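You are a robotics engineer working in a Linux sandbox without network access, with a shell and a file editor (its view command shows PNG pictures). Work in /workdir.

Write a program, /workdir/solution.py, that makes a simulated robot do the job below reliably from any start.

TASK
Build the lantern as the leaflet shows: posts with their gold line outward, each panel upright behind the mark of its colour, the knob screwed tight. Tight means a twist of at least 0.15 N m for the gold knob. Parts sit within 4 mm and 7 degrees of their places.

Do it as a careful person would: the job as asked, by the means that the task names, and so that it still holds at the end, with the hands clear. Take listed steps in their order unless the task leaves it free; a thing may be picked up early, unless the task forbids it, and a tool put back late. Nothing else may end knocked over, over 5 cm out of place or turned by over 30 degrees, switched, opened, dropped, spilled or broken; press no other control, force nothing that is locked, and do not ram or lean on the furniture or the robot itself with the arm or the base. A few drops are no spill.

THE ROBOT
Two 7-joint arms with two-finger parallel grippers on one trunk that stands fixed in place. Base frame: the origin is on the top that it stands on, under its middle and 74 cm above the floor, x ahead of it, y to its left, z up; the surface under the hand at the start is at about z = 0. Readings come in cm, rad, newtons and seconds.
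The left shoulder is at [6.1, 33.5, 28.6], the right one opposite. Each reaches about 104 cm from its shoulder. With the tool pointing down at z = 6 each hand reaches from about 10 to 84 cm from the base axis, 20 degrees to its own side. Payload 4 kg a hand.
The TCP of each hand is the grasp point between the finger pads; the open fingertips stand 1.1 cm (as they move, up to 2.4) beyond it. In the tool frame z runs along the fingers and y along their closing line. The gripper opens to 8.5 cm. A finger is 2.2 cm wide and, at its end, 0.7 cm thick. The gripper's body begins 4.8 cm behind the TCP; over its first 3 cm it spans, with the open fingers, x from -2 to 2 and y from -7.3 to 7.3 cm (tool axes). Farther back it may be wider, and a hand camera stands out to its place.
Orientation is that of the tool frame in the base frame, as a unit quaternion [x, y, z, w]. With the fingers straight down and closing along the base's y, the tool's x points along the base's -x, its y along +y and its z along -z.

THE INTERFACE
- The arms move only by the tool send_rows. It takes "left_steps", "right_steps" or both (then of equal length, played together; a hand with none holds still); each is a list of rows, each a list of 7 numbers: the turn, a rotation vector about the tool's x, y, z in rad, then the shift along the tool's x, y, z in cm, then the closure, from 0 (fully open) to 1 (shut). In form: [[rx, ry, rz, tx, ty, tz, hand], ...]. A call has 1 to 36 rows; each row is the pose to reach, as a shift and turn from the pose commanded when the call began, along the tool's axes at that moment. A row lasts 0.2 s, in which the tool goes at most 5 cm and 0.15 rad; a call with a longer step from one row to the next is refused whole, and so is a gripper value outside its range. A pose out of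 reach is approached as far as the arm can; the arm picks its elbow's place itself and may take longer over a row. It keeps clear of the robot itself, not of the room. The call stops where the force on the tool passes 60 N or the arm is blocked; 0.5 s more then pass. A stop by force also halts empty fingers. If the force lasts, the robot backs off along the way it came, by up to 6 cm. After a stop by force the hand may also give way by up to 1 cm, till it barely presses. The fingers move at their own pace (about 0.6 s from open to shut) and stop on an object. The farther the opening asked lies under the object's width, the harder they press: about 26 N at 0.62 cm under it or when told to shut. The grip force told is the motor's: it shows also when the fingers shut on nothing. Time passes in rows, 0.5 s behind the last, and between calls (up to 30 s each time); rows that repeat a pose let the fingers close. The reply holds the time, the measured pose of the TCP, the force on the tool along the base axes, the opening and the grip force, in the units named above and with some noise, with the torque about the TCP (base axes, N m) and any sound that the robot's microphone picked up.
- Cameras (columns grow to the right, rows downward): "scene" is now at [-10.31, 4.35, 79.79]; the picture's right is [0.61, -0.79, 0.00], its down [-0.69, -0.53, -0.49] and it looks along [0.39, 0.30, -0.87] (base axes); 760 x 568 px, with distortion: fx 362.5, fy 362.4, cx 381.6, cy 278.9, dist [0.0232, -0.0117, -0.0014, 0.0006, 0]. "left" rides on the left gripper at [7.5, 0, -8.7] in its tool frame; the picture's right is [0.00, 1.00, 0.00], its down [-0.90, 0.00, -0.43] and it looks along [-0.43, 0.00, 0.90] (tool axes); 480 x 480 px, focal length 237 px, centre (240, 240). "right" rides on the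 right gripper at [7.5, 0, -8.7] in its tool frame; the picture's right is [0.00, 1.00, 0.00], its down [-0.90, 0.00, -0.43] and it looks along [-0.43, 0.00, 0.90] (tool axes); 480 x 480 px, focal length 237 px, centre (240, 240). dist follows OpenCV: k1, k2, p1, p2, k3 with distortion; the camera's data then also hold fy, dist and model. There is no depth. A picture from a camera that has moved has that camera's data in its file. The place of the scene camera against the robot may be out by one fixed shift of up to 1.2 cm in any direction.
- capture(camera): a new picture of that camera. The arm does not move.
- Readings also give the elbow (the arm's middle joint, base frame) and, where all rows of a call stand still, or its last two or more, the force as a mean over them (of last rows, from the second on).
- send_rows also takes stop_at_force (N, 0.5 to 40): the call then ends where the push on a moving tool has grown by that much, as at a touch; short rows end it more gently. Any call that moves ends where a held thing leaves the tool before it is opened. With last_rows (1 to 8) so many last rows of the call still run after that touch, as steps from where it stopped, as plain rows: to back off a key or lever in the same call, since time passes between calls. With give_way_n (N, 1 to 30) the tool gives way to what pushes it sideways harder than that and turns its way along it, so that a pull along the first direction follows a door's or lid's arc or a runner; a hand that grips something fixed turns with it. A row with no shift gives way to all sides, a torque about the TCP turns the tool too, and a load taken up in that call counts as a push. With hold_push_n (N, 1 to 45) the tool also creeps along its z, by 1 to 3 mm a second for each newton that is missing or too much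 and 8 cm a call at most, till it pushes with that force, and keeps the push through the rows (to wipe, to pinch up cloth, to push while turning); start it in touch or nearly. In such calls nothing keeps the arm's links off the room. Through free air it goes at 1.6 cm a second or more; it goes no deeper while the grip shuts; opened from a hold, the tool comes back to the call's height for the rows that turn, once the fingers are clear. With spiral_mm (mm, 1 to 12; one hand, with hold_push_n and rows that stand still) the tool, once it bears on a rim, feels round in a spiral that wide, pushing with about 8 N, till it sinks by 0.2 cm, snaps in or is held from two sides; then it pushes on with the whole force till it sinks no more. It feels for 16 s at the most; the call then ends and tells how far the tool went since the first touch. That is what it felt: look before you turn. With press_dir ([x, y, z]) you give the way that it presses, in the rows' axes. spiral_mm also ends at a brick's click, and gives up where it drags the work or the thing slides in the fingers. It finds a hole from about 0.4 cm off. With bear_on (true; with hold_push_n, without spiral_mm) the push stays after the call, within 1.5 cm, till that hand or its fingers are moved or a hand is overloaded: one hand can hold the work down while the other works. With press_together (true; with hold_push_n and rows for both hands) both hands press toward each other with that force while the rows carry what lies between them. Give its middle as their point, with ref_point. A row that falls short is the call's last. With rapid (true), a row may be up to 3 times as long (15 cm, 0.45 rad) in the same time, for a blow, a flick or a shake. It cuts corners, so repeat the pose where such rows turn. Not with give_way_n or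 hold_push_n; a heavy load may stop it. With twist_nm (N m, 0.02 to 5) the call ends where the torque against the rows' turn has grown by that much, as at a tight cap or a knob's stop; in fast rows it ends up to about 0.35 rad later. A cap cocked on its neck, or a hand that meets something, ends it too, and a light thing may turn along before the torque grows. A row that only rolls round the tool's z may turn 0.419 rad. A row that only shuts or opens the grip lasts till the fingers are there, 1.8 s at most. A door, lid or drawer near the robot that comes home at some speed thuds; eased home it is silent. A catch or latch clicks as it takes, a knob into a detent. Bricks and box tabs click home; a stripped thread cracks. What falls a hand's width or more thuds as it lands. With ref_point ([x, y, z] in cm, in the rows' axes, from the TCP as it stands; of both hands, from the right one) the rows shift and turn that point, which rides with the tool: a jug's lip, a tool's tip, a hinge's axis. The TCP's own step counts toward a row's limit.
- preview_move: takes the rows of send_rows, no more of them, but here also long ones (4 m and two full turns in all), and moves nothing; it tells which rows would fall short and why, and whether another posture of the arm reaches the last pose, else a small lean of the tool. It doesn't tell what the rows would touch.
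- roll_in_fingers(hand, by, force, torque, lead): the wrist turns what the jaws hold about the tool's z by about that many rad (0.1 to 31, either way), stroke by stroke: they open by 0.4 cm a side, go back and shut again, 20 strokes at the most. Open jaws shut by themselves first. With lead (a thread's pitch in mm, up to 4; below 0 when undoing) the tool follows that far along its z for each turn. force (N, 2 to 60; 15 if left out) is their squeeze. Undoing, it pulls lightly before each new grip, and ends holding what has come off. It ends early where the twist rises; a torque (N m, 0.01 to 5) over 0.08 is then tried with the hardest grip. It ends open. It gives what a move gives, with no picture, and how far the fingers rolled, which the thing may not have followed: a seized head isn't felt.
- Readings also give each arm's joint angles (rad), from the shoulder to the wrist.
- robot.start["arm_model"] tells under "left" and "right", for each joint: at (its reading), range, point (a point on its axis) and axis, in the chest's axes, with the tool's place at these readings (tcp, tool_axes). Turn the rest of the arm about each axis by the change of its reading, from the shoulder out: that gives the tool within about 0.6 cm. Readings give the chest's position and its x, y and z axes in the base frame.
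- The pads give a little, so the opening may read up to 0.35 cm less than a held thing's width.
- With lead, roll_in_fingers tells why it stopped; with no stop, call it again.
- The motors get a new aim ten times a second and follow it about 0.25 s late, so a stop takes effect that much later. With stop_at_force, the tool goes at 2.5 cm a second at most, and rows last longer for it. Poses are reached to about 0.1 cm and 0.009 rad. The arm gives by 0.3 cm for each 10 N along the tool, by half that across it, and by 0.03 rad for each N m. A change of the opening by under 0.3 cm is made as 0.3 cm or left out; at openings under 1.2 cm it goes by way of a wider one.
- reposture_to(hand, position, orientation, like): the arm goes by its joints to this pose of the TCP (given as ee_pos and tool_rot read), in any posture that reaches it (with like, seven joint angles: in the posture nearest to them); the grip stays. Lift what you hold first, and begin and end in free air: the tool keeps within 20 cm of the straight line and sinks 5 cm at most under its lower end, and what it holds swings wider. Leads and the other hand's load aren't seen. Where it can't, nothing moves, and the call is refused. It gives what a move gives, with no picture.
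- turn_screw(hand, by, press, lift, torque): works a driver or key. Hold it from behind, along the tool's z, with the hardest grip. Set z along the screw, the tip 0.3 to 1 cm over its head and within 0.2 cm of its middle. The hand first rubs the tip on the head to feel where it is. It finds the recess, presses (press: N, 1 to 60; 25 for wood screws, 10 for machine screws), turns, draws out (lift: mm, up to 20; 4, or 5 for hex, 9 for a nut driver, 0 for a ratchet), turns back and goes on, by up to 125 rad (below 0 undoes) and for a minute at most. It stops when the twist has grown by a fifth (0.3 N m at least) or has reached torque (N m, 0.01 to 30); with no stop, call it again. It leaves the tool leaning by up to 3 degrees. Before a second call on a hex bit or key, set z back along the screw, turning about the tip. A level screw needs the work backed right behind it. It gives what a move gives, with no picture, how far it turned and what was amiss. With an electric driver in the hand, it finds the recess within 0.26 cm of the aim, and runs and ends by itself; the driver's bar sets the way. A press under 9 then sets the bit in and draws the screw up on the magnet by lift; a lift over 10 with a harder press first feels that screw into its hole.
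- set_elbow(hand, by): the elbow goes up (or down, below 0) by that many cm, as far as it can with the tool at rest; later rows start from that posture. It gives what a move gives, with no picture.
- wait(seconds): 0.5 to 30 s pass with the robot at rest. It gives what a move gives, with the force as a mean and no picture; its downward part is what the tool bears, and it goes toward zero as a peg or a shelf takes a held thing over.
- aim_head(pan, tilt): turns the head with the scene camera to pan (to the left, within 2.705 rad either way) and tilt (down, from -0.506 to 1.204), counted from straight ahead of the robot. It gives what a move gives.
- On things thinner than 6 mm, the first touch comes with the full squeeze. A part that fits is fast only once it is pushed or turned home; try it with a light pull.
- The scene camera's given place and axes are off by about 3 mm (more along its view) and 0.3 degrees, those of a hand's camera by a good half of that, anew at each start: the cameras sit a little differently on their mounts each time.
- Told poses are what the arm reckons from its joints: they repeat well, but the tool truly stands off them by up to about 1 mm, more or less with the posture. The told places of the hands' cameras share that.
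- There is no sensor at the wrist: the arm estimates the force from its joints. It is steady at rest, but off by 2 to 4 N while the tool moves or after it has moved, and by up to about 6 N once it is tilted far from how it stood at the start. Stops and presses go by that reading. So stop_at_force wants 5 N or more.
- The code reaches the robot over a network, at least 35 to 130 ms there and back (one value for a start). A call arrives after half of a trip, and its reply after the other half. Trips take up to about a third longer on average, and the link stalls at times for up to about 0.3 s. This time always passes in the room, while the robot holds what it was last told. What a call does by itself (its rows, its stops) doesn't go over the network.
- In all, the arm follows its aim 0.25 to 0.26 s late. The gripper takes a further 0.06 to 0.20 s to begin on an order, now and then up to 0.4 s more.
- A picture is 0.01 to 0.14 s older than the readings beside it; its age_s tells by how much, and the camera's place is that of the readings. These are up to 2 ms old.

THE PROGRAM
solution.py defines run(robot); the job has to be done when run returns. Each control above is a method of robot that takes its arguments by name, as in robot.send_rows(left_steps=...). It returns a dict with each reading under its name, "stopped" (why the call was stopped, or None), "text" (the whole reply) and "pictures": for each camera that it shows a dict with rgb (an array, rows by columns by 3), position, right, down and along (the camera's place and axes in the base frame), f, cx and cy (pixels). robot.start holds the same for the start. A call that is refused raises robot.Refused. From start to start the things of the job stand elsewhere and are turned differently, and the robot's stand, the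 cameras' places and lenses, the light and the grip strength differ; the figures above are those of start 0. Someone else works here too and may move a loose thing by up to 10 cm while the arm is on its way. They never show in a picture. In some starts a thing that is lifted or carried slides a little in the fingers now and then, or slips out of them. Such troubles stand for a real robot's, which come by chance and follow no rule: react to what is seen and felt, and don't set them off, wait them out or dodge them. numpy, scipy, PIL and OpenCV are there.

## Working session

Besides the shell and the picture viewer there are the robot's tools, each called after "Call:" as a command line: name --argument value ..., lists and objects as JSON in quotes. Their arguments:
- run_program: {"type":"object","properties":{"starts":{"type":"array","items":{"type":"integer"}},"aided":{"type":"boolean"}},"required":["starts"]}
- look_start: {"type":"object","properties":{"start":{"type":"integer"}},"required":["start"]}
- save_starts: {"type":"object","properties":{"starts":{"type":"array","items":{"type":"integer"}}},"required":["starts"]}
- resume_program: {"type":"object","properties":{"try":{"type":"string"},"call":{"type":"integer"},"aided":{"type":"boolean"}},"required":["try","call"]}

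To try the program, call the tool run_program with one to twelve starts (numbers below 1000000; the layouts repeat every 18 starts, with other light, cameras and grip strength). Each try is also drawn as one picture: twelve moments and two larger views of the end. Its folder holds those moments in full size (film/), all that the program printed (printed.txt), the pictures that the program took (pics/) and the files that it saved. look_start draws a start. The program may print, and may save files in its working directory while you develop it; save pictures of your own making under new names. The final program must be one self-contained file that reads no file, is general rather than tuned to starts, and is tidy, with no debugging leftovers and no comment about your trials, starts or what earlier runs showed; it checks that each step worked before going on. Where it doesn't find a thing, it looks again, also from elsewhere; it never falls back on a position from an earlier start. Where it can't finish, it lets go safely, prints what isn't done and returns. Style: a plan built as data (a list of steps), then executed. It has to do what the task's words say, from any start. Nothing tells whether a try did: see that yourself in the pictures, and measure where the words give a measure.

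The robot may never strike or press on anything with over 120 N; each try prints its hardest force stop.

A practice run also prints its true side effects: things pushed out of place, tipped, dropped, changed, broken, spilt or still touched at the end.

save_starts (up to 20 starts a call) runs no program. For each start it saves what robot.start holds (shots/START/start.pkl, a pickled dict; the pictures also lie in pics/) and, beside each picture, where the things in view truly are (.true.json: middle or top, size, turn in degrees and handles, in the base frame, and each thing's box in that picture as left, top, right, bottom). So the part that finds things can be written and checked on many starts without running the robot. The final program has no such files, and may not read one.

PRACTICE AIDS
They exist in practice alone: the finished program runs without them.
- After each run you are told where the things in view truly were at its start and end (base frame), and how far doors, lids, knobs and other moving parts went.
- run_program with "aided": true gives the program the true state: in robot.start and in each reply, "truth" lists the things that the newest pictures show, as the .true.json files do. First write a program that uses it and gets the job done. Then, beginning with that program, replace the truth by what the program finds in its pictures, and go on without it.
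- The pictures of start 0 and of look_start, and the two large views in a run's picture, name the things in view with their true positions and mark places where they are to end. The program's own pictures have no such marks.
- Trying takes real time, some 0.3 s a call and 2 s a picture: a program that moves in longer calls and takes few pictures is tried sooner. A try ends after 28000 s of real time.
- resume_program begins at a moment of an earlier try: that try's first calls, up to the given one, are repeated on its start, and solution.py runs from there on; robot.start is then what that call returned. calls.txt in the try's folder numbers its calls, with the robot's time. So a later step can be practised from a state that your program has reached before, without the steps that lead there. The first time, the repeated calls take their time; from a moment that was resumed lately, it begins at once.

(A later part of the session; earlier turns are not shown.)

```bash
cd /workdir && wc -l src/*.py && cat dev/build.sh && cat dev/patch.py && ls dev && ls | head -30
```

```text
  198 src/a_geometry.py
  139 src/b_things.py
  158 src/c_arm.py
  315 src/d_vision.py
  223 src/e_plan.py
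  329 src/f_room.py
  453 src/g_build.py
   99 src/z_dev.py
 1914 total
#!/bin/bash
cd /workdir/src
{ for f in a_geometry b_things c_arm d_vision e_plan f_room g_build; do cat $f.py; [ $f != g_build ] && printf '\n\n'; done
if [ "$1" != clean ]; then cat ../dev/patch.py z_dev.py; fi; } > /workdir/solution.py
python -m py_compile /workdir/solution.py; rm -rf /workdir/__pycache__

DEV_WRAP = ['survey', 'read_foot', 'read_posts', 'read_panels', 'set_aside', 'assemble', 'lower', 'check_seated', 'screw_knob', 'turn_home!', 'recover', 'find_lost', 'examine', 'put_back', 'give_up']
a.png
b.png
base.py
build.sh
cal0.pkl
cal12.pkl
crop.py
e1.py
ed.py
env.py
exp_survey.py
fallen.pkl
keep.pkl
kin.py
lg.sh
loads.pkl
lows.py
m1.png
m2.png
mont.py
o.png
o073.png
o090.png
o1.txt
o2.txt
o355.png
patch.py
patch_drop.py
patch_knob.py
patch_plain.py
posts.pkl
seated.pkl
shares.py
sim.py
sim2.py
src_ctx4
src_ctx5
src_ctx6
src_ctx7
stops.py
t1.py
t10.py
t11.py
t12.py
t13.py
t14.py
t15.py
t16.py
t17.py
t18.py
t19.py
t2.py
t20.py
t21.py
t22.py
t23.py
t24.py
t25.py
t26.py
t27.py
t28.py
t29.py
t3.py
t30.py
t31.py
t32.py
t33.py
t34.py
t35.py
t36.py
t37.py
t38.py
t39.py
t4.py
t40.py
t41.py
t42.py
t43.py
t44.py
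t5.py
t6.py
t7.py
t8.py
t9.py
vis.py
dev
pics
runs
shots
solution.py
src
start0
```

```bash
cd /workdir && cat src/a_geometry.py src/b_things.py
```

```text
"""Builds the six-sided lantern with the left arm and its hand camera.

Lengths are in cm and angles in rad; poses are 4 x 4 matrices in the base frame.
Every thing is a set of convex pieces, which serve to find it in pictures and to
keep the arm clear of it.
"""
from collections import namedtuple
from contextlib import suppress
from copy import copy
from functools import lru_cache, partial
from itertools import combinations, product

import cv2
import numpy as np
from scipy.linalg import eigvalsh
from scipy.optimize import linear_sum_assignment
from scipy.sparse.csgraph import dijkstra
from scipy.spatial import ConvexHull, cKDTree
from scipy.spatial.transform import Rotation


class Trouble(Exception):
    """A step did not work out as planned."""


class NoWay(Trouble):
    """The arm can't get somewhere; nothing has moved."""


class Slipped(Trouble):
    """The held part has left the fingers."""


# ---------------------------------------------------------------- geometry

X, Y, Z = np.eye(3)
DEG = np.pi / 180
SIXTH = np.pi / 3
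inv, norm = np.linalg.inv, np.linalg.norm


def shift(x=0.0, y=0.0, z=0.0):
    pose = np.eye(4)
    pose[:3, 3] = x, y, z
    return pose


def spin(axis, angle=1.0):
    pose = np.eye(4)
    pose[:3, :3] = cv2.Rodrigues(np.asarray(axis, float) * angle)[0]
    return pose


def screw(six):
    """The pose for a shift and a rotation vector."""
    return shift(*six[:3]) @ spin(six[3:])


def unscrew(pose):
    return np.r_[pose[:3, 3], Rotation.from_matrix(pose[:3, :3]).as_rotvec()]


def moved(pose, points):
    return points @ pose[:3, :3].T + pose[:3, 3]


def thinned(points, pitch):
    return points[np.unique(np.round(points / pitch), axis=0, return_index=True)[1]]


def heading(pose):
    return np.arctan2(pose[1, 0], pose[0, 0])


def tilt(pose):
    return np.arccos(np.clip(pose[2, 2], -1, 1))


def turns(pose, count):
    return [pose @ spin(Z, k * 2 * np.pi / count) for k in range(count)]


def pointing_down(yaw, lean):
    """A tool that points down; a lean above 0 puts its camera on the under side."""
    return spin(Z, yaw) @ spin(Y, np.pi - lean)


class Piece:
    """A convex solid of one colour."""

    def __init__(self, points, colour=None, pose=np.eye(4)):
        points = moved(pose, np.array(points, float))
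        hull = ConvexHull(points)
        self.colour = colour
        self.corners = points[hull.vertices]
        self.triangles = points[hull.simplices]
        self.planes = hull.equations[np.unique(hull.equations.round(3) + 0.0, axis=0, return_index=True)[1]]

    def edges(self):
        """Each edge's two ends and the normals of its two faces."""
        on = abs(self.corners @ self.planes[:, :3].T + self.planes[:, 3]) < 2e-3
        for i, j in combinations(range(len(on)), 2):
            faces = self.planes[on[i] & on[j], :3]
            if len(faces) == 2:
                yield self.corners[i], self.corners[j], faces[0], faces[1]

    def skin(self, pitch):
        """Points all over the surface, about pitch apart."""
        points = []
        for a, b, c in self.triangles:
            n = int(np.ceil(max(norm(b - a), norm(c - a), norm(c - b)) / pitch))
            u, v = (np.array([(i, j) for i in range(n + 1) for j in range(n + 1 - i)]) / n).T
            points.append(a + u[:, None] * (b - a) + v[:, None] * (c - a))
        return thinned(np.concatenate([self.corners] + points), pitch / 1.3)


def box(xs, ys, zs, colour=None, pose=np.eye(4)):
    """A box; a single number for xs or ys is a width about the middle."""
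    xs, ys = ((-s / 2, s / 2) if np.isscalar(s) else s for s in (xs, ys))
    return Piece(list(product(xs, ys, zs)), colour, pose)


def lathe(sides, profile, colour=None, pose=np.eye(4)):
    """A many-sided solid from (radius, height) pairs, with a corner on the x axis."""
    angles = np.arange(sides) * 2 * np.pi / sides
    return Piece([(r * np.cos(a), r * np.sin(a), z) for r, z in profile for a in angles], colour, pose)


def rounded(sides, profile, colour):
    """A many-sided solid with a face across the x axis."""
    return lathe(sides, profile, colour, spin(Z, np.pi / sides))


class Solid:
    """Several convex pieces, for quick tests on many points."""

    def __init__(self, pieces):
        self.pieces = pieces
        self.planes = np.concatenate([p.planes for p in pieces])
        self.firsts = np.cumsum([0] + [len(p.planes) for p in pieces[:-1]])
        self.corners = np.concatenate([p.corners for p in pieces])
        self.first_corners = np.cumsum([0] + [len(p.corners) for p in pieces[:-1]])
        self.low, self.high = self.corners.min(0), self.corners.max(0)
        self.middle = (self.low + self.high) / 2
        self.radius = norm(self.corners - self.middle, axis=1).max()

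    def distances(self, points):
        """From each point to each piece."""
        return np.maximum.reduceat(points @ self.planes[:, :3].T + self.planes[:, 3], self.firsts, axis=1)

    def hides(self, points, eye, slack=0.03):
        """Which points lie behind the solid as seen from the eye."""
        rays = points - eye
        height = self.planes[:, :3] @ eye + self.planes[:, 3] + slack
        rate = rays @ self.planes[:, :3].T
        cross = -height / np.where(abs(rate) < 1e-9, 1e-9, rate)
        enter = np.maximum.reduceat(np.where(rate <= -1e-9, cross, 0), self.firsts, axis=1)
        leave = np.minimum.reduceat(np.where(rate > -1e-9, cross, 1), self.firsts, axis=1)
        return (np.maximum(enter, 0) < np.minimum(leave, 1)).any(1)


# ---------------------------------------------------------------- the hand

OPEN = 8.5


def linkage(width):
    """The angle of the finger links and the place (y, z) of a fingertip's pivot."""
    angle = np.arccos((width / 2 - 0.57) / np.hypot(3.7, 4.4)) - np.arctan2(4.4, 3.7)
    return angle, np.array([width / 2 + 0.75, -7.75 + 3.7 * np.sin(angle) + 4.4 * np.cos(angle)])


def fingertip(width):
    """How far the fingertips stand beyond the TCP."""
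    return linkage(width)[1][1] + 4.45


@lru_cache(None)
def hand(width):
    """The gripper, its camera and the wrist in the tool frame."""
    angle, pivot = linkage(width)
    driver, spring = np.array([3.06, -8.35]), np.array([1.32, -7.75])
    knuckle = driver + 3.17 * np.array([np.cos(angle - 0.12), np.sin(angle - 0.12)])
    coupler = pivot + (1.8, -0.65)
    ring = np.array([(np.cos(a), np.sin(a)) for a in np.arange(8) * np.pi / 4])
    pad = [(width / 2 + y, pivot[1] + z) for y, z in ((0, 0.6), (0, 4.45), (0.7, 4.45), (1.35, 1.4))]
    outlines = [(1.1, pad),
                (1.35, [*(pivot + 0.6 * ring), *(coupler + 0.6 * ring), pad[3]]),
                (1.95, [*(pivot + 0.55 * ring), *(spring + 0.55 * ring)]),
                (1.4, [*(driver + 0.8 * ring), *(knuckle + 0.8 * ring), *(coupler + 0.6 * ring)])]
    fingers = [Piece([(x, side * y, z) for y, z in outline for x in (-half, half)])
               for half, outline in outlines for side in (-1, 1)]
    return Solid(fingers + [box(4.0, 4.6, (-8, -4.8)),
                            lathe(12, [(2.2, -6.5), (3.9, -9.5), (3.9, -14.2)]),
                            box((-5.7, 0), 5.0, (-13, -8)),
                            box((0, 10.0), 4.8, (-12.5, -8)),
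                            box((0, 8.5), 10.0, (-19.5, -14.5)),
                            lathe(10, [(5.0, -14.2), (5.0, -32)])])
# ---------------------------------------------------------------- the things

FOOT_TOP, ROD_TOP, RING = 2.0, 19.7, 7.2
TENON, SHOULDER, POST_LENGTH = 1.4, 12.35, 13.6
PANEL_HEIGHT, FRAME, PLATE, ROOF_TOP = 10.8, 0.43, 0.8, 4.6
CROWN_SEAT, ROOF_SEAT = FOOT_TOP - TENON + SHOULDER, 14.5
KNOB_SEAT = ROOF_SEAT + ROOF_TOP
CORNERS = [spin(Z, k * SIXTH) @ shift(RING) for k in range(6)]
SIDES = [spin(Z, (k + 0.5) * SIXTH) for k in range(6)]
POST_RACK = (9.5, 15.9, 2.4)
POST_SLOTS = [shift(x, y, 0.8) for x, y in product((-2.5, 2.5), (-5.5, 0, 5.5))]
PANEL_SLOTS = [shift(x, y, 0.6) for x, y in product((-4.2, 4.2), (-4.0, 0, 4.0))]
# Spots (x, z) on a panel's face that are redder (1) or less red (-1) than its ground: blossoms or a coin.
PANEL_PRINTS = {"cream": (1, [(-0.8, 8.95), (-1.65, 5.1), (1.35, 6.6), (1.45, 3.2)]),
                "red": (-1, [(-1.1, 6.9), (1.1, 6.9), (-0.8, 7.7), (0.8, 7.7)])}


def post_pieces():
    body = (TENON, SHOULDER)
    core = [(0.61, 0), (0.234, 0.655), (-0.684, 0.125), (-0.684, -0.125), (0.234, -0.655)]
    pieces = [Piece([(x, y, z) for x, y in core for z in body], "red"),
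              box(1.08, 1.08, (0, TENON), "tan"),
              rounded(4, [(0.495, SHOULDER), (0.495, POST_LENGTH - 0.4), (0.18, POST_LENGTH)], "tan")]
    for side, rail in product((-1, 1), ((0.28, 0.53), (-0.53, -0.28))):
        pieces.append(box((0.3, 0.96), rail, body, "red", spin(Z, side * 2 * SIXTH)))
    return pieces


def either_way_up(length, count):
    return turns(np.eye(4), count) + turns(shift(z=length) @ spin(X, np.pi), count)


class Shape:
    """What all things of one kind share: their solid, edges and points to look at.

    rests are the tilts in degrees at which it is searched for on the table; likenesses
    are the turns after which it looks much the same from afar. A framed thing is
    darker than its prints and its surroundings, so that each edge has a known bright side.
    """

    def __init__(self, pieces, prints=(), repeat=2 * np.pi, pitch=1.0, rests=(0,), likenesses=(np.eye(4),), framed=False):
        self.solid, self.repeat, self.likenesses = Solid(pieces), repeat, likenesses
        self.hull = Piece(self.solid.corners)
        self.rests = [self.laid_flat(spin(Y, rest * DEG) @ shift(z=-self.solid.middle[2])) for rest in rests]
        self.skin = thinned(np.concatenate([piece.skin(max(pitch, 0.9)) for piece in pieces]), 0.5)
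        lines = [(a, b, first, second, (first + second) * framed) for piece in pieces for a, b, first, second in piece.edges()]
        for piece in prints:
            face = pieces[0].planes[(pieces[0].planes @ np.r_[piece.corners.mean(0), 1]).argmax(), :3]
            lines += [(a, b, face, -face, (face - first - second) * framed) for a, b, first, second in piece.edges()
                      if max(first @ face, second @ face) > 0.99]
        edges = np.array([(a + (b - a) * part, (b - a) / norm(b - a), *rest) for a, b, *rest in lines
                          for part in np.linspace(0, 1, 2 * int(norm(b - a) / pitch * 2 + 1) + 1)[1::2]])
        point, _, first, second, _ = edges.transpose(1, 0, 2)
        bare = [self.solid.distances(point + 0.02 * way).min(1) > 0
                for way in (first + second, 2 * first - second, 2 * second - first)]
        self.edges = edges[np.all(bare, axis=0) | ((first * second).sum(1) < -0.99)]
        probes = []
        for piece in [*pieces, *prints]:
            for point in piece.skin(pitch):
                normal = piece.planes[piece.planes @ np.r_[point, 1] > -1e-3, :3].mean(0)
                inward = (piece.corners.mean(0) - point) * (0.12 if piece in pieces else 0.4)
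                probes.append((point + inward, normal, piece.colour))
        self.probes, self.normals, self.colours = map(np.array, zip(*probes))

    def laid_flat(self, pose, on_side=False):
        """The nearest pose in which it rests on the table, on any face of its hull or on one along its axis."""
        faces = self.hull.planes[abs(self.hull.planes[:, 2]) < (0.01 if on_side else 2)]
        face = faces[(faces[:, :3] @ pose[2, :3]).argmin()]
        normal, middle = pose[:3, :3] @ face[:3], moved(pose, self.solid.middle)
        axis = np.cross(Z, normal)
        pose = shift(*middle) @ spin(axis / max(norm(axis), 1e-9), np.arccos(min(-normal[2], 1))) @ shift(*-middle) @ pose
        return shift(z=-face[3] - pose[2, 3]) @ pose


SHAPES = {
    "foot": Shape([lathe(6, [(9.2, 0), (9.2, FOOT_TOP)], "brown"), lathe(8, [(0.3, FOOT_TOP), (0.3, ROD_TOP)], "any")],
                  [box(1.2, 1.2, (FOOT_TOP - 0.02, FOOT_TOP), "any", corner) for corner in CORNERS]
                  + [box((6.8, 7.68), 3.68, (FOOT_TOP - 0.02, FOOT_TOP), "mark", side) for side in SIDES], SIXTH),
    "crown": Shape([lathe(6, [(9.0, 0), (9.0, PLATE)], "brown"), lathe(6, [(2.0, PLATE), (2.0, 2.55), (1.72, 2.8)], "brown")],
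                   [box(0.86, 0.86, (PLATE - 0.02, PLATE), "brown", corner) for corner in CORNERS], SIXTH),
    "roof": Shape([lathe(6, [(10.0, 0), (10.0, 0.8), (2.4, 3.2)], "red"), rounded(20, [(1.46, 3.2), (1.46, ROOF_TOP)], "red")],
                  repeat=SIXTH),
    "lamp": Shape([rounded(24, [(2.02, 0), (2.02, 2.8)], "white"), rounded(24, [(1.62, 2.8), (1.45, 4.2), (0.87, 4.8)], "gold")],
                  repeat=0, pitch=0.7),
    "knob": Shape([rounded(20, [(1.28, 0), (1.37, 0.12), (1.37, 1.35), (0.6, 1.8)], "gold"),
                   rounded(20, [(0.6, 1.8), (0.88, 2.28), (0.85, 2.72), (0.15, 3.3)], "gold")],
                  repeat=0, pitch=0.6, rests=(0, 90, 111)),
    "post": Shape(post_pieces(), pitch=0.6, rests=(), likenesses=either_way_up(POST_LENGTH, 12)),
    "panel": Shape([box(6.2, 0.4, (0, PANEL_HEIGHT), "any")],
                   [box(6.2 - 2 * FRAME, (0.18, 0.2), (FRAME, PANEL_HEIGHT - FRAME), "any", side) for side in turns(np.eye(4), 2)],
                   np.pi, 0.8, rests=(), likenesses=either_way_up(PANEL_HEIGHT, 2), framed=True),
    "post rack": Shape([box(*POST_RACK[:2], (0, POST_RACK[2]), "tan")], repeat=np.pi),
    "panel rack": Shape([box(17.0, 11.5, (0, 2.2), "tan")], repeat=np.pi),
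    "carton": Shape([box(22.0, 15.0, (0, 12.0), "tan")], repeat=np.pi, pitch=2.5),
    "leaflet": Shape([Piece([(x, y, z) for x, z in ((7, 0), (-7, 0), (-7, 26.6)) for y in (-21, 21)], "white")], pitch=2.5),
}


class Thing:
    """One thing in the room; it moves with its holder, if it has one."""

    def __init__(self, kind, pose, holder=None):
        self.kind, self.shape, self.pose = kind, SHAPES[kind], pose
        self.holder, self.load, self.colour = None, [], None
        self.put_on(holder)

    def put_on(self, holder):
        if self.holder:
            self.holder.load.remove(self)
        if holder:
            holder.load.append(self)
        self.holder = holder

    @property
    def group(self):
        return [self, *self.load]

    @property
    def place(self):
        return self.pose[:3, 3]

    @property
    def middle(self):
        return moved(self.pose, self.shape.solid.middle)

    def move_to(self, pose):
        change = pose @ inv(self.pose)
        for thing in self.group:
            thing.pose = change @ thing.pose

    def is_near(self, pose):
        """Whether it fills much the same room as it would in another pose."""
        corners = self.shape.solid.corners
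        return cKDTree(moved(pose, corners)).query(moved(self.pose, corners))[0].max() < 0.45

    def settle(self):
        """Takes it to rest flat on the table if it nearly does."""
        if self.is_near(flat := self.shape.laid_flat(self.pose)):
            self.move_to(flat)
```

```bash
cd /workdir && cat src/c_arm.py
```

```text
# ---------------------------------------------------------------- the arm

class Chain:
    """Forward and inverse kinematics of one arm."""

    def __init__(self, start, side):
        model = start["arm_model"][side]
        axes, origin = np.array(start["chest axes"], float).T, np.array(start["chest position"], float)
        self.at = np.array(model["at"])
        self.low, self.high = np.array(model["range"]).T
        self.points = np.array(model["point"]) @ axes.T + origin
        self.axes = np.array(model["axis"]) @ axes.T
        self.axes /= norm(self.axes, axis=1)[:, None]
        self.tcp = axes @ model["tcp"] + origin
        self.tool = Rotation.from_matrix(axes @ np.array(model["tool_axes"]).T).as_matrix()
        self.base = self.points[0, :2]
        self.shoulder = np.r_[self.base, self.points[1, 2]]
        upright, points, _ = self.forward(np.zeros(7))
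        self.links = np.diff([*points[1::2, 2], upright[2, 3]])

    def forward(self, angles):
        """The tool's pose, and a point on each joint's axis and its direction."""
        turn, offset = np.eye(3), np.zeros(3)
        points, axes = np.empty((7, 3)), np.empty((7, 3))
        for i in range(7):
            points[i], axes[i] = turn @ self.points[i] + offset, turn @ self.axes[i]
            turn = turn @ cv2.Rodrigues(self.axes[i] * (angles[i] - self.at[i]))[0]
            offset = points[i] - turn @ self.points[i]
        pose = shift(*(turn @ self.tcp + offset))
        pose[:3, :3] = turn @ self.tool
        return pose, points, axes

    def postures(self, pose, swivel):
        """Joint angles for a pose with the third joint at swivel, the links' small side offsets left out."""
        wrist = pose[:3, 3] - self.links[2] * pose[:3, 2] - self.shoulder
        upper, lower = self.links[:2]
        bend = np.arccos(np.clip((wrist @ wrist - upper ** 2 - lower ** 2) / (2 * upper * lower), -1, 1))
        ahead, aside = lower * np.sin(bend) * np.cos(swivel), lower * np.sin(bend) * np.sin(swivel)
        out = wrist[0] ** 2 + wrist[1] ** 2 - aside ** 2
        if out < 25 or not 0.3 < bend < self.high[3]:
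            return []
        swing = np.arctan2(aside, out ** 0.5) - np.arctan2(wrist[1], wrist[0])
        pitch = np.arctan2(out ** 0.5, wrist[2]) - np.arctan2(ahead, upper + lower * np.cos(bend))
        rest = (spin(Z, -swing) @ spin(Y, pitch) @ spin(Z, swivel) @ spin(Y, bend)).T[:3, :3] @ pose[:3, :3]
        both = [np.array([swing, pitch, swivel, bend, np.arctan2(flip * rest[1, 2], flip * rest[0, 2]),
                          flip * np.arccos(np.clip(rest[2, 2], -1, 1)), np.arctan2(-flip * rest[2, 1], flip * rest[2, 0])])
                for flip in (1, -1)]
        return [angles for angles in both if (abs(angles) < self.high - 0.09).all() and abs(swing) < 2.4]

    def reach(self, pose, near):
        """The posture for a pose that follows on from a near one, or None."""
        return next((angles for angles in self.postures(pose, near[2]) if abs(angles - near).max() < 1.3), None)

    def exact(self, pose, angles):
        """Corrects a posture for the links' side offsets."""
        for _ in range(3):
            now, points, axes = self.forward(angles)
            error = np.r_[(pose - now)[:3, 3] / 30, unscrew(pose @ inv(now))[3:]]
            jacobian = np.c_[np.cross(axes, now[:3, 3] - points) / 30, axes].T
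            angles = angles + jacobian.T @ np.linalg.solve(jacobian @ jacobian.T + 1e-3 * np.eye(6), error)
        return angles


class Arm:
    """Moves one arm and keeps track of what it was last told and what it read."""

    def __init__(self, robot, side):
        self.robot, self.side = robot, side
        self.chain = Chain(robot.start, side)
        self.reply = robot.start
        self.aim = self.pose
        self.closure = 1 - self.opening / OPEN
        self.held = 0

    def reading(self, name):
        return np.array(self.reply[f"{self.side}_{name}"], float)

    @property
    def pose(self):
        pose = shift(*self.reading("ee_pos"))
        pose[:3, :3] = Rotation.from_quat(self.reading("tool_rot")).as_matrix()
        return pose

    @property
    def angles(self):
        return self.reading("joint angles")

    @property
    def width(self):
        return float(self.reading("gripper_width"))

    @property
    def opening(self):
        """The width to the nearest mm, for the hand's shape."""
        return round(min(self.width, OPEN), 1)

    def call(self, control, aim, **arguments):
        """Runs one control; tells whether it was stopped."""
        try:
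            self.reply = getattr(self.robot, control)(**arguments)
        except self.robot.Refused as refusal:
            raise NoWay(f"the robot refused a move ({refusal})")
        stopped = self.reply["stopped"]
        self.aim = self.pose if stopped or aim is None else aim
        if "left the tool" in (stopped or "") or self.width < self.held / 2:
            self.held = 0
            raise Slipped("the part slipped out of the fingers")
        return bool(stopped)

    def rows(self, poses, **options):
        rows = [[*map(float, np.roll(unscrew(inv(self.aim) @ pose), 3)), self.closure] for pose in poses]
        return self.call("send_rows", None if "hold_push_n" in options else poses[-1], **{f"{self.side}_steps": rows}, **options)

    def line(self, goal, step=2.5, **options):
        """Goes straight to a pose and rests there; tells whether it was stopped on the way."""
        start, way = self.aim, unscrew(inv(self.aim) @ goal)
        count = int(max(1, np.ceil(norm(way[:3]) / step), np.ceil(norm(way[3:]) / 0.12)))
        poses = [start @ screw(way * k / count) for k in range(1, count + 1)] + [goal]
        return any(self.rows(poses[i:i + 36], **options) for i in range(0, len(poses), 36))

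    def is_at(self, goal):
        miss = unscrew(inv(goal) @ self.pose)
        return norm(miss[:3]) < 0.35 and norm(miss[3:]) < 0.04

    def go(self, goal, step=2.5, **options):
        """A straight move that has to arrive."""
        for _ in range(2):
            if self.line(goal, step, **options):
                raise Trouble("the hand met something on its way")
            if self.is_at(goal):
                return
            self.aim = self.pose
        raise Trouble("the arm fell short of its aim")

    def go_to(self, place):
        if norm(way := place - self.aim[:3, 3]) > 0.01:
            self.go(shift(*way) @ self.aim, step=2)

    def grip(self, width):
        self.closure, self.held = float(1 - width / OPEN), 0
        self.rows([self.aim] * 4)

    def swing(self, angles, pose=None, halvings=2):
        """Goes by the joints to a posture; in shorter stages if the robot refuses."""
        pose = self.chain.forward(angles)[0] if pose is None else pose
        try:
            stopped = self.call("reposture_to", pose, hand=self.side, position=pose[:3, 3].tolist(),
                                orientation=Rotation.from_matrix(pose[:3, :3]).as_quat().tolist(), like=angles.tolist())
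        except NoWay:
            if not halvings:
                raise
            self.swing((self.angles + angles) / 2, None, halvings - 1)
            return self.swing(angles, pose, halvings - 1)
        if stopped:
            raise Trouble("the arm met something on its way")
        if not self.is_at(pose):
            self.aim = self.pose
            raise Trouble("the arm fell short of its aim")
```

```bash
cd /workdir && cat src/d_vision.py
```

```text
# ---------------------------------------------------------------- pictures

COLOURS = ["table", "any", "red", "brown", "tan", "white", "gold", "cream", "mark"]


def ramp(value, low, high):
    return np.clip((value - low) / (high - low), 0, 1)


def colour_maps(rgb, free):
    """How much each pixel speaks for (+) or against (-) each colour, judged against the blue table."""
    logs = np.log(rgb + 4)
    blue = free & (logs[..., 2] - logs[..., 0] > 0.2) & (logs[..., 2] - logs[..., 1] > 0.07) & (rgb[..., 2] > 45)
    if blue.sum() > 3000:
        logs = logs - np.median(logs[blue], axis=0) + np.log([104, 128, 154])
    warm, cool, light = logs[..., 0] - logs[..., 1], logs[..., 2] - logs[..., 1], logs[..., 1] - np.log(128)
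    table = ramp(cool - warm, 0.14, 0.26) * ramp(cool, 0.03, 0.1)
    red = ramp(warm, 0.4, 0.65) * ramp(light + warm, -0.55, -0.3)
    brown = ramp(warm, -0.02, 0.08) * ramp(light + warm, 0.2, -0.1) * ramp(cool, -0.4, -0.25) * (1 - red)
    yellow = ramp(warm, 0.0, 0.08) * ramp(warm, 0.65, 0.45)
    tan = yellow * ramp(cool, -0.1, -0.2) * ramp(cool, -0.85, -0.65) * ramp(light, -0.9, -0.5)
    gold = yellow * ramp(cool, -0.35, -0.6)
    white = ramp(abs(warm), 0.18, 0.1) * ramp(abs(cool + 0.05), 0.25, 0.15) * ramp(light, -0.1, 0.15)
    cream = ramp(abs(warm - 0.22), 0.28, 0.2) * ramp(abs(cool + 0.12), 0.17, 0.1) * ramp(light, -0.9, -0.3)
    against = [1 - table, red, brown, tan, white, gold, cream, np.maximum(red, ramp(light, 0.1, 0.3) * (1 - table))]
    return np.stack([1.3 * table - 0.3] + [colour - table for colour in against], -1).astype(np.float32)


@lru_cache(None)
def hand_mask(width, eye, focal, size):
    """Which pixels of the hand camera the hand itself leaves free."""
    eye = np.reshape(eye, (4, 4))
    u, v = np.meshgrid(*[(np.arange(0, size, 4) + 2 - size / 2) / focal] * 2)
    far = moved(eye, 40 * np.c_[u.ravel(), v.ravel(), np.ones(u.size)])
    hidden = Solid(hand(width).pieces[:-3]).hides(far, eye[:3, 3], slack=-0.15).reshape(u.shape)
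    return cv2.resize(hidden.astype(np.float32), (size, size)) == 0


class Picture:
    """A picture of the hand camera; mount is the shared correction to the camera's told pose."""

    def __init__(self, data, tool, width, mount):
        self.told = shift(*data["position"])
        self.told[:3, :3] = Rotation.from_matrix(np.array([data["right"], data["down"], data["along"]]).T).as_matrix()
        self.mount, self.focal = mount, data["f"]
        self.centre = np.array([data["cx"], data["cy"]]) - 0.5
        self.size = len(data["rgb"])
        self.rgb = cv2.GaussianBlur(np.asarray(data["rgb"], np.float32), (0, 0), 0.7)
        self.eye = inv(tool) @ self.told
        self.free = hand_mask(width, tuple(self.eye.round(2).ravel()), self.focal, self.size)
        self.maps = colour_maps(self.rgb, self.free)

    def imagined(self, tool):
        """The same camera with the tool elsewhere, to tell what would be in view."""
        other = copy(self)
        other.told = tool @ self.eye
        return other

    @property
    def pose(self):
        return self.told @ screw(self.mount)

    def pixels(self, points):
        local = moved(inv(self.pose), points)
        return local[..., :2] / np.maximum(local[..., 2:], 0.01) * self.focal + self.centre

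    def cells(self, points, free):
        """The nearest row and column for each point, and whether the picture shows that place."""
        u, v = np.moveaxis(np.clip(self.pixels(points) + 0.5, 0, self.size - 1).astype(int), -1, 0)
        return v, u, (np.minimum(u, v) > 2) & (np.maximum(u, v) < self.size - 3) & free[v, u]

    def sample(self, pixels):
        flat = pixels.reshape(len(pixels), -1, 2).astype(np.float32)
        return cv2.remap(self.rgb, flat, None, cv2.INTER_LINEAR, borderMode=cv2.BORDER_REPLICATE).reshape(*pixels.shape[:-1], 3)

    def shows(self, points, things):
        """Which points are in view and hidden by none of the things."""
        shown = self.cells(points, self.free)[2]
        for thing in things:
            back, solid = inv(thing.pose), thing.shape.solid
            local, eye = moved(back, points), moved(back, self.pose[:3, 3])
            rays = local - eye
            near = shown & (norm(np.cross(rays, solid.middle - eye), axis=1) < solid.radius * norm(rays, axis=1))
            if near.any():
                shown[near] = ~solid.hides(local[near], eye)
        return shown

    def without(self, things, margin=0, above=0):
        """The free pixels that show none of the things, their pieces that end below some height left out."""
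        free = self.free.astype(np.uint8)
        for thing in things:
            for piece in thing.shape.solid.pieces:
                points = moved(thing.pose, piece.corners)
                points = points[moved(inv(self.pose), points)[:, 2] > 1]
                if len(points) > 2 and points[:, 2].max() > above:
                    cv2.fillConvexPoly(free, cv2.convexHull(self.pixels(points).round().astype(np.int32)), 0)
        return cv2.erode(free, np.ones((2 * margin + 1,) * 2)) > 0


# ---------------------------------------------------------------- finding things by colour

def colour_codes(thing):
    return np.array([COLOURS.index(thing.colour or colour) for colour in thing.shape.colours])


def probes_of(thing, rest, members):
    """Points to look at on a thing in a resting pose, and on the table round it, with their colours."""
    parts = [(rest @ inv(thing.pose) @ member.pose, member.shape) for member in members]
    points = np.concatenate([moved(pose, shape.probes) for pose, shape in parts])
    normals = np.concatenate([shape.normals @ pose[:3, :3].T for pose, shape in parts])
    colours = np.concatenate([colour_codes(member) for member in members])
    outline = moved(rest, thing.shape.solid.corners)[:, :2]
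    outline = outline[ConvexHull(outline).vertices]
    for a, b in zip(outline, np.roll(outline, -1, 0)):
        out = np.r_[b[1] - a[1], a[0] - b[0], 0] / norm(b - a)
        rim = np.c_[np.linspace(a, b, int(norm(b - a)) + 3)[1:-1], np.zeros(int(norm(b - a)) + 1)] + 0.7 * out
        points, normals = np.r_[points, rim], np.r_[normals, [out + 0.3 * Z] * len(rim)]
        colours = np.r_[colours, [0] * len(rim)]
    keep = normals[:, 2] > -0.5
    for pose, shape in parts[1:]:
        keep &= (colours == 0) | ~shape.solid.hides(moved(inv(pose), points + 0.6 * normals), moved(inv(pose), 200 * Z))
    keep = np.flatnonzero(keep)
    keep = np.random.default_rng(0).permutation(keep)
    rank = np.array([(colours[keep[:i]] == colours[k]).sum() for i, k in enumerate(keep)])
    keep = keep[np.argsort(rank, kind="stable")][:min(200, (rank < 80).sum())]
    return points[keep], normals[keep], colours[keep]


def colour_score(places, probes, pictures, masks):
    """How well the colours agree, from -1 to 1, for each (x, y, yaw)."""
    points, normals, colours = probes
    cos, sin = np.cos(places[:, 2:]), np.sin(places[:, 2:])

    def turned(v):
        return np.stack([cos * v[:, 0] - sin * v[:, 1], sin * v[:, 0] + cos * v[:, 1], 0 * cos + v[:, 2]], -1)

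    points, normals = turned(points) + places[:, None] * (1, 1, 0), turned(normals)
    total, count = 0, 0
    for picture, mask in zip(pictures, masks):
        v, u, seen = picture.cells(points, mask)
        seen &= np.einsum("ijk,ijk->ij", normals, picture.pose[:3, 3] - points) > 0
        total, count = total + picture.maps[v, u, colours] * seen, count + seen
    kinds = np.unique(colours)[:, None] == colours
    return ((total @ kinds.T) / (count @ kinds.T + 0.15 * kinds.sum(1))).mean(1)


def agreement(things, pictures, around):
    """How well the colours agree with some things where they are believed to be."""
    scores = []
    for thing, picture in product(things, pictures):
        points, normals = moved(thing.pose, thing.shape.probes), thing.shape.normals @ thing.pose[:3, :3].T
        shown = ((picture.pose[:3, 3] - points) * normals).sum(1) > 0
        shown[shown] = picture.shows((points + 0.5 * normals)[shown], around)
        v, u, _ = picture.cells(points[shown], picture.free)
        scores += list(picture.maps[v, u, colour_codes(thing)[shown]])
    return np.mean(scores or [0])


def leaders(places, scores, each, count):
    """The best places, but only a few from each part of the table."""
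    places = places[np.argsort(-scores)][:20 * count]
    cells = np.unique(places[:, :2] // 5, axis=0, return_inverse=True)[1].ravel()
    order = np.argsort(cells, kind="stable")
    rank = np.arange(len(order)) - np.searchsorted(cells[order], cells[order])
    return places[np.sort(order[rank < each])][:count]


def search(thing, pictures, known, middle, radius):
    """Likely places for a thing within a radius by its colours: (score, pose) pairs, the best first."""
    masks = [picture.without(known) for picture in pictures]
    taken = cKDTree(np.concatenate([[(1e3, 1e3)]] + [moved(t.pose, t.shape.skin)[:, :2] for t in known]))
    pitch = np.clip(thing.shape.solid.radius / 6, 0.7, 2.5)
    axis = np.arange(-radius, radius + pitch, pitch)
    grid = np.array([xy for xy in product(axis, axis) if np.hypot(*xy) <= radius]) + middle[:2]
    spots = [picture.cells(np.c_[grid, np.full(len(grid), 1.0)], mask) for picture, mask in zip(pictures, masks)]
    filled = sum(picture.maps[v, u, 1] * seen for picture, (v, u, seen) in zip(pictures, spots)) > 0
    grid = grid[filled & (taken.query(grid)[0] > 1.0)]
    rng, found = np.random.default_rng(0), []
    for rest in thing.shape.rests if len(grid) else ():
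        probes = probes_of(thing, rest, thing.group)
        repeat = thing.shape.repeat if tilt(rest) < 0.1 else 2 * np.pi
        yaws = np.arange(0, repeat + 1e-6, 0.2 if pitch > 1 else 0.5) + heading(thing.pose) - repeat / 2
        places = np.array([(*xy, yaw) for xy in grid for yaw in yaws
                           if thing.kind != "leaflet" or xy @ (np.cos(yaw), np.sin(yaw)) < 0])
        for count, each, keep in ((15, 40, 4000), (60, 8, 400), (None, 2, 24)):
            few = [array[:count] for array in probes]
            scores = np.concatenate([colour_score(chunk, few, pictures, masks)
                                     for chunk in np.array_split(places, len(places) // 10000 + 1)])
            places = leaders(places, scores, each, keep)
        for spread in (0.6, 0.5, 0.4, 0.25, 0.15, 0.1):
            trials = places + rng.normal(size=(16, *places.shape)) * spread * (pitch, pitch, 0.25 * (repeat > 0))
            trials[0] = places
            scores = colour_score(trials.reshape(-1, 3), probes, pictures, masks).reshape(16, -1)
            places = trials[scores.argmax(0), np.arange(len(places))]
        found += [(score, shift(*place[:2]) @ spin(Z, place[2]) @ rest) for score, place in zip(scores.max(0), places)]
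    return sorted(found, key=lambda pair: -pair[0])


def search_fallen(thing, pictures, known, middle, radius):
    """Likely poses for a thing that may lie or lean any way within a radius: (score, pose) pairs, the best first."""
    rng, solid = np.random.default_rng(0), thing.shape.solid
    few = rng.permutation(len(thing.shape.probes))[:120]
    probes, colours = thing.shape.probes[few] - solid.middle, colour_codes(thing)[few]
    main = np.bincount(colours).argmax()
    masks = [picture.without(known, margin=2, above=3) for picture in pictures]

    def evidence(points, codes, normals=None):
        total, count = 0, 0
        for picture, mask in zip(pictures, masks):
            v, u, seen = picture.cells(points, mask)
            sight = points - picture.pose[:3, 3]
            facing = 1 if normals is None else abs(np.einsum("ijk,ijk->ij", normals, sight)) / norm(sight, axis=2)
            total, count = total + (picture.maps[v, u, codes] - 0.25) * seen * facing, count + seen
        return total / (count + 3) - (points[..., 2] < -0.2)

    def scores(places, count):
        axes = Rotation.from_rotvec(places[:, 3:]).as_matrix().transpose(0, 2, 1)
        return evidence(probes[:count] @ axes + places[:, None, :3], colours[:count], thing.shape.normals[few[:count]] @ axes).mean(1)

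    axis = np.arange(-radius, radius, 0.9)
    grid = np.stack(np.meshgrid(axis + middle[0], axis + middle[1], np.arange(0.5, 16, 0.9)), -1).reshape(-1, 3)
    places = np.repeat(leaders(grid, evidence(grid, main), 100, 500), 120, axis=0)
    places = np.c_[places, Rotation.random(len(places), random_state=0).as_rotvec()]
    for count, keep, spread in ((12, 600, 1.2), (25, 400, 1.0), (40, 200, 0.8), (40, 100, 0.6), (60, 60, 0.5),
                                (60, 40, 0.4), (120, 30, 0.3), (120, 30, 0.2), (120, 30, 0.1)):
        places = leaders(places, scores(places, count), keep // 3, keep)
        for _ in range(2):
            trials = places + rng.normal(size=(12, *places.shape)) * spread * np.repeat((1, 1.5 / solid.radius), 3)
            trials[0] = places
            places = trials[scores(trials.reshape(-1, 6), count).reshape(12, -1).argmax(0), np.arange(len(places))]
    found = [(score, screw(place) @ shift(*-solid.middle)) for score, place in zip(scores(places, None), places)]
    return sorted(found, key=lambda pair: -pair[0])


# ---------------------------------------------------------------- fitting things by their edges

def visible_edges(picture, things, around):
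    """Points on the outlines and creases that a picture should show, with the edges' directions and bright sides."""
    edges = np.concatenate([thing.shape.edges @ thing.pose[:3, :3].T + np.outer([1, 0, 0, 0, 0], thing.place)
                            for thing in things])
    point, along, first, second, bright = edges.transpose(1, 0, 2)
    sight = picture.pose[:3, 3] - point
    sight /= norm(sight, axis=1)[:, None]
    facing = np.sort([(first * sight).sum(1), (second * sight).sum(1)], axis=0)
    keep = (facing[1] > 0) & ((facing[0] < 0) | (facing[0] > 0.15) & ((first * second).sum(1) < 0.6) & ~bright.any(1))
    keep &= abs((along * sight).sum(1)) < 0.97
    keep[keep] = picture.shows(point[keep], around)
    return point[keep], along[keep], bright[keep]


def find_edges(picture, things, around, reach):
    """Looks across each visible edge for the step in colour: points, pixel normals, pixels, found."""
    point, along, bright = visible_edges(picture, things, around)
    if not len(point):
        return point, np.zeros((0, 2)), np.zeros((0, 2)), np.zeros(0, bool)
    pixel = picture.pixels(point)
    tangent = picture.pixels(point + 0.01 * along) - pixel
    tangent /= norm(tangent, axis=1)[:, None]
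    normal = tangent[:, ::-1] * (-1, 1)
    across = np.arange(-reach - 2, reach + 2.1, 0.25)
    spots = pixel[:, None, None] + normal[:, None, None] * across[:, None, None] + tangent[:, None, None] * [[-1], [0], [1]]
    profile = picture.sample(spots).mean(2)
    rise, across = profile[:, 4:] - profile[:, :-4], across[2:-2]
    lighter = ((picture.pixels(point + 0.01 * bright) - pixel) * normal).sum(1)
    slope = norm(rise, axis=-1) * (rise.sum(2) * lighter[:, None] >= 0)
    peaks = (slope >= np.roll(slope, 1, 1)) & (slope >= np.roll(slope, -1, 1)) & (abs(across) <= reach)
    best = (np.sqrt(slope) * peaks * np.exp(-(across / reach) ** 2)).argmax(1)
    height = (slope * peaks)[np.arange(len(best)), best]
    weight = np.clip(slope - 0.7 * height[:, None], 0, None) * (abs(across - across[best, None]) < 1.3) + 1e-9
    offset = (weight * across).sum(1) / weight.sum(1)
    return point, normal, pixel + normal * offset[:, None], height > 3


def fit(thing, pictures, around, play, frame=None, mount_play=(0,) * 6, reaches=(5, 3, 2, 1.5, 1.5), members=None):
    """Moves a thing until its edges lie on those in the pictures; gives the share that do, across its worst direction.

    play is how far it is likely to be off along and about the axes of frame, by default its own pose.
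    With mount_play the camera's mount is corrected along with it.
    """
    frame, play = thing.pose if frame is None else frame, np.r_[play, mount_play]
    axes, start, change = frame[:3, :3], inv(frame) @ thing.pose, np.zeros(12)
    for reach in reaches:
        rows, misses = [np.zeros((0, 12))], []
        pivot = frame[:3, 3] + axes @ (change * play)[:3]
        for picture in pictures:
            point, normal, pixel, found = find_edges(picture, members or thing.group, around, reach)
            local = moved(inv(picture.pose), point)
            slope = np.c_[normal, -(normal * local[:, :2]).sum(1) / local[:, 2]] * picture.focal / local[:, 2:]
            push = slope @ picture.pose[:3, :3].T
            rows.append(np.c_[push @ axes, np.cross(point - pivot, push) @ axes, -slope, -np.cross(local, slope)])
            misses += list(np.where(found, ((pixel - picture.pixels(point)) * normal).sum(1), 1e3))
        rows, misses, step = np.concatenate(rows), np.array(misses), np.zeros(12)
        ways, rows = (rows[:, :3] / norm(rows[:, :3], axis=1)[:, None])[:, play[:3] > 0], rows * play
        if (misses < 1e3).sum() < 8:
            return 0.0
        for scale in np.geomspace(reach, max(0.35, reach / 5), 6):
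            weight = 1 / (1 + ((misses - rows @ step) / scale) ** 2) ** 2
            step = np.linalg.solve((rows.T * weight) @ rows + np.eye(12), (rows.T * weight) @ misses - change)
        change += step
        thing.move_to(frame @ screw((change * play)[:6]) @ start)
        pictures[0].mount += (step * play)[6:]
    met, doubt = ways[abs(misses - rows @ step) < 0.8], 4 * np.eye(ways.shape[1])
    worst = eigvalsh(met.T @ met + doubt, ways.T @ ways + doubt)[0]
    return min(len(met) / (len(ways) + 8), worst + 0.15)


def best_fit(thing, starts, merit, favour=0.025):
    """Fits a thing from several poses and leaves it at the best result; the first start is favoured."""
    results = []
    for start in starts:
        thing.move_to(start)
        results.append((merit() + favour * (not results), thing.pose))
    best, pose = max(results, key=lambda result: result[0], default=(0, thing.pose))
    thing.move_to(pose)
    return best
```

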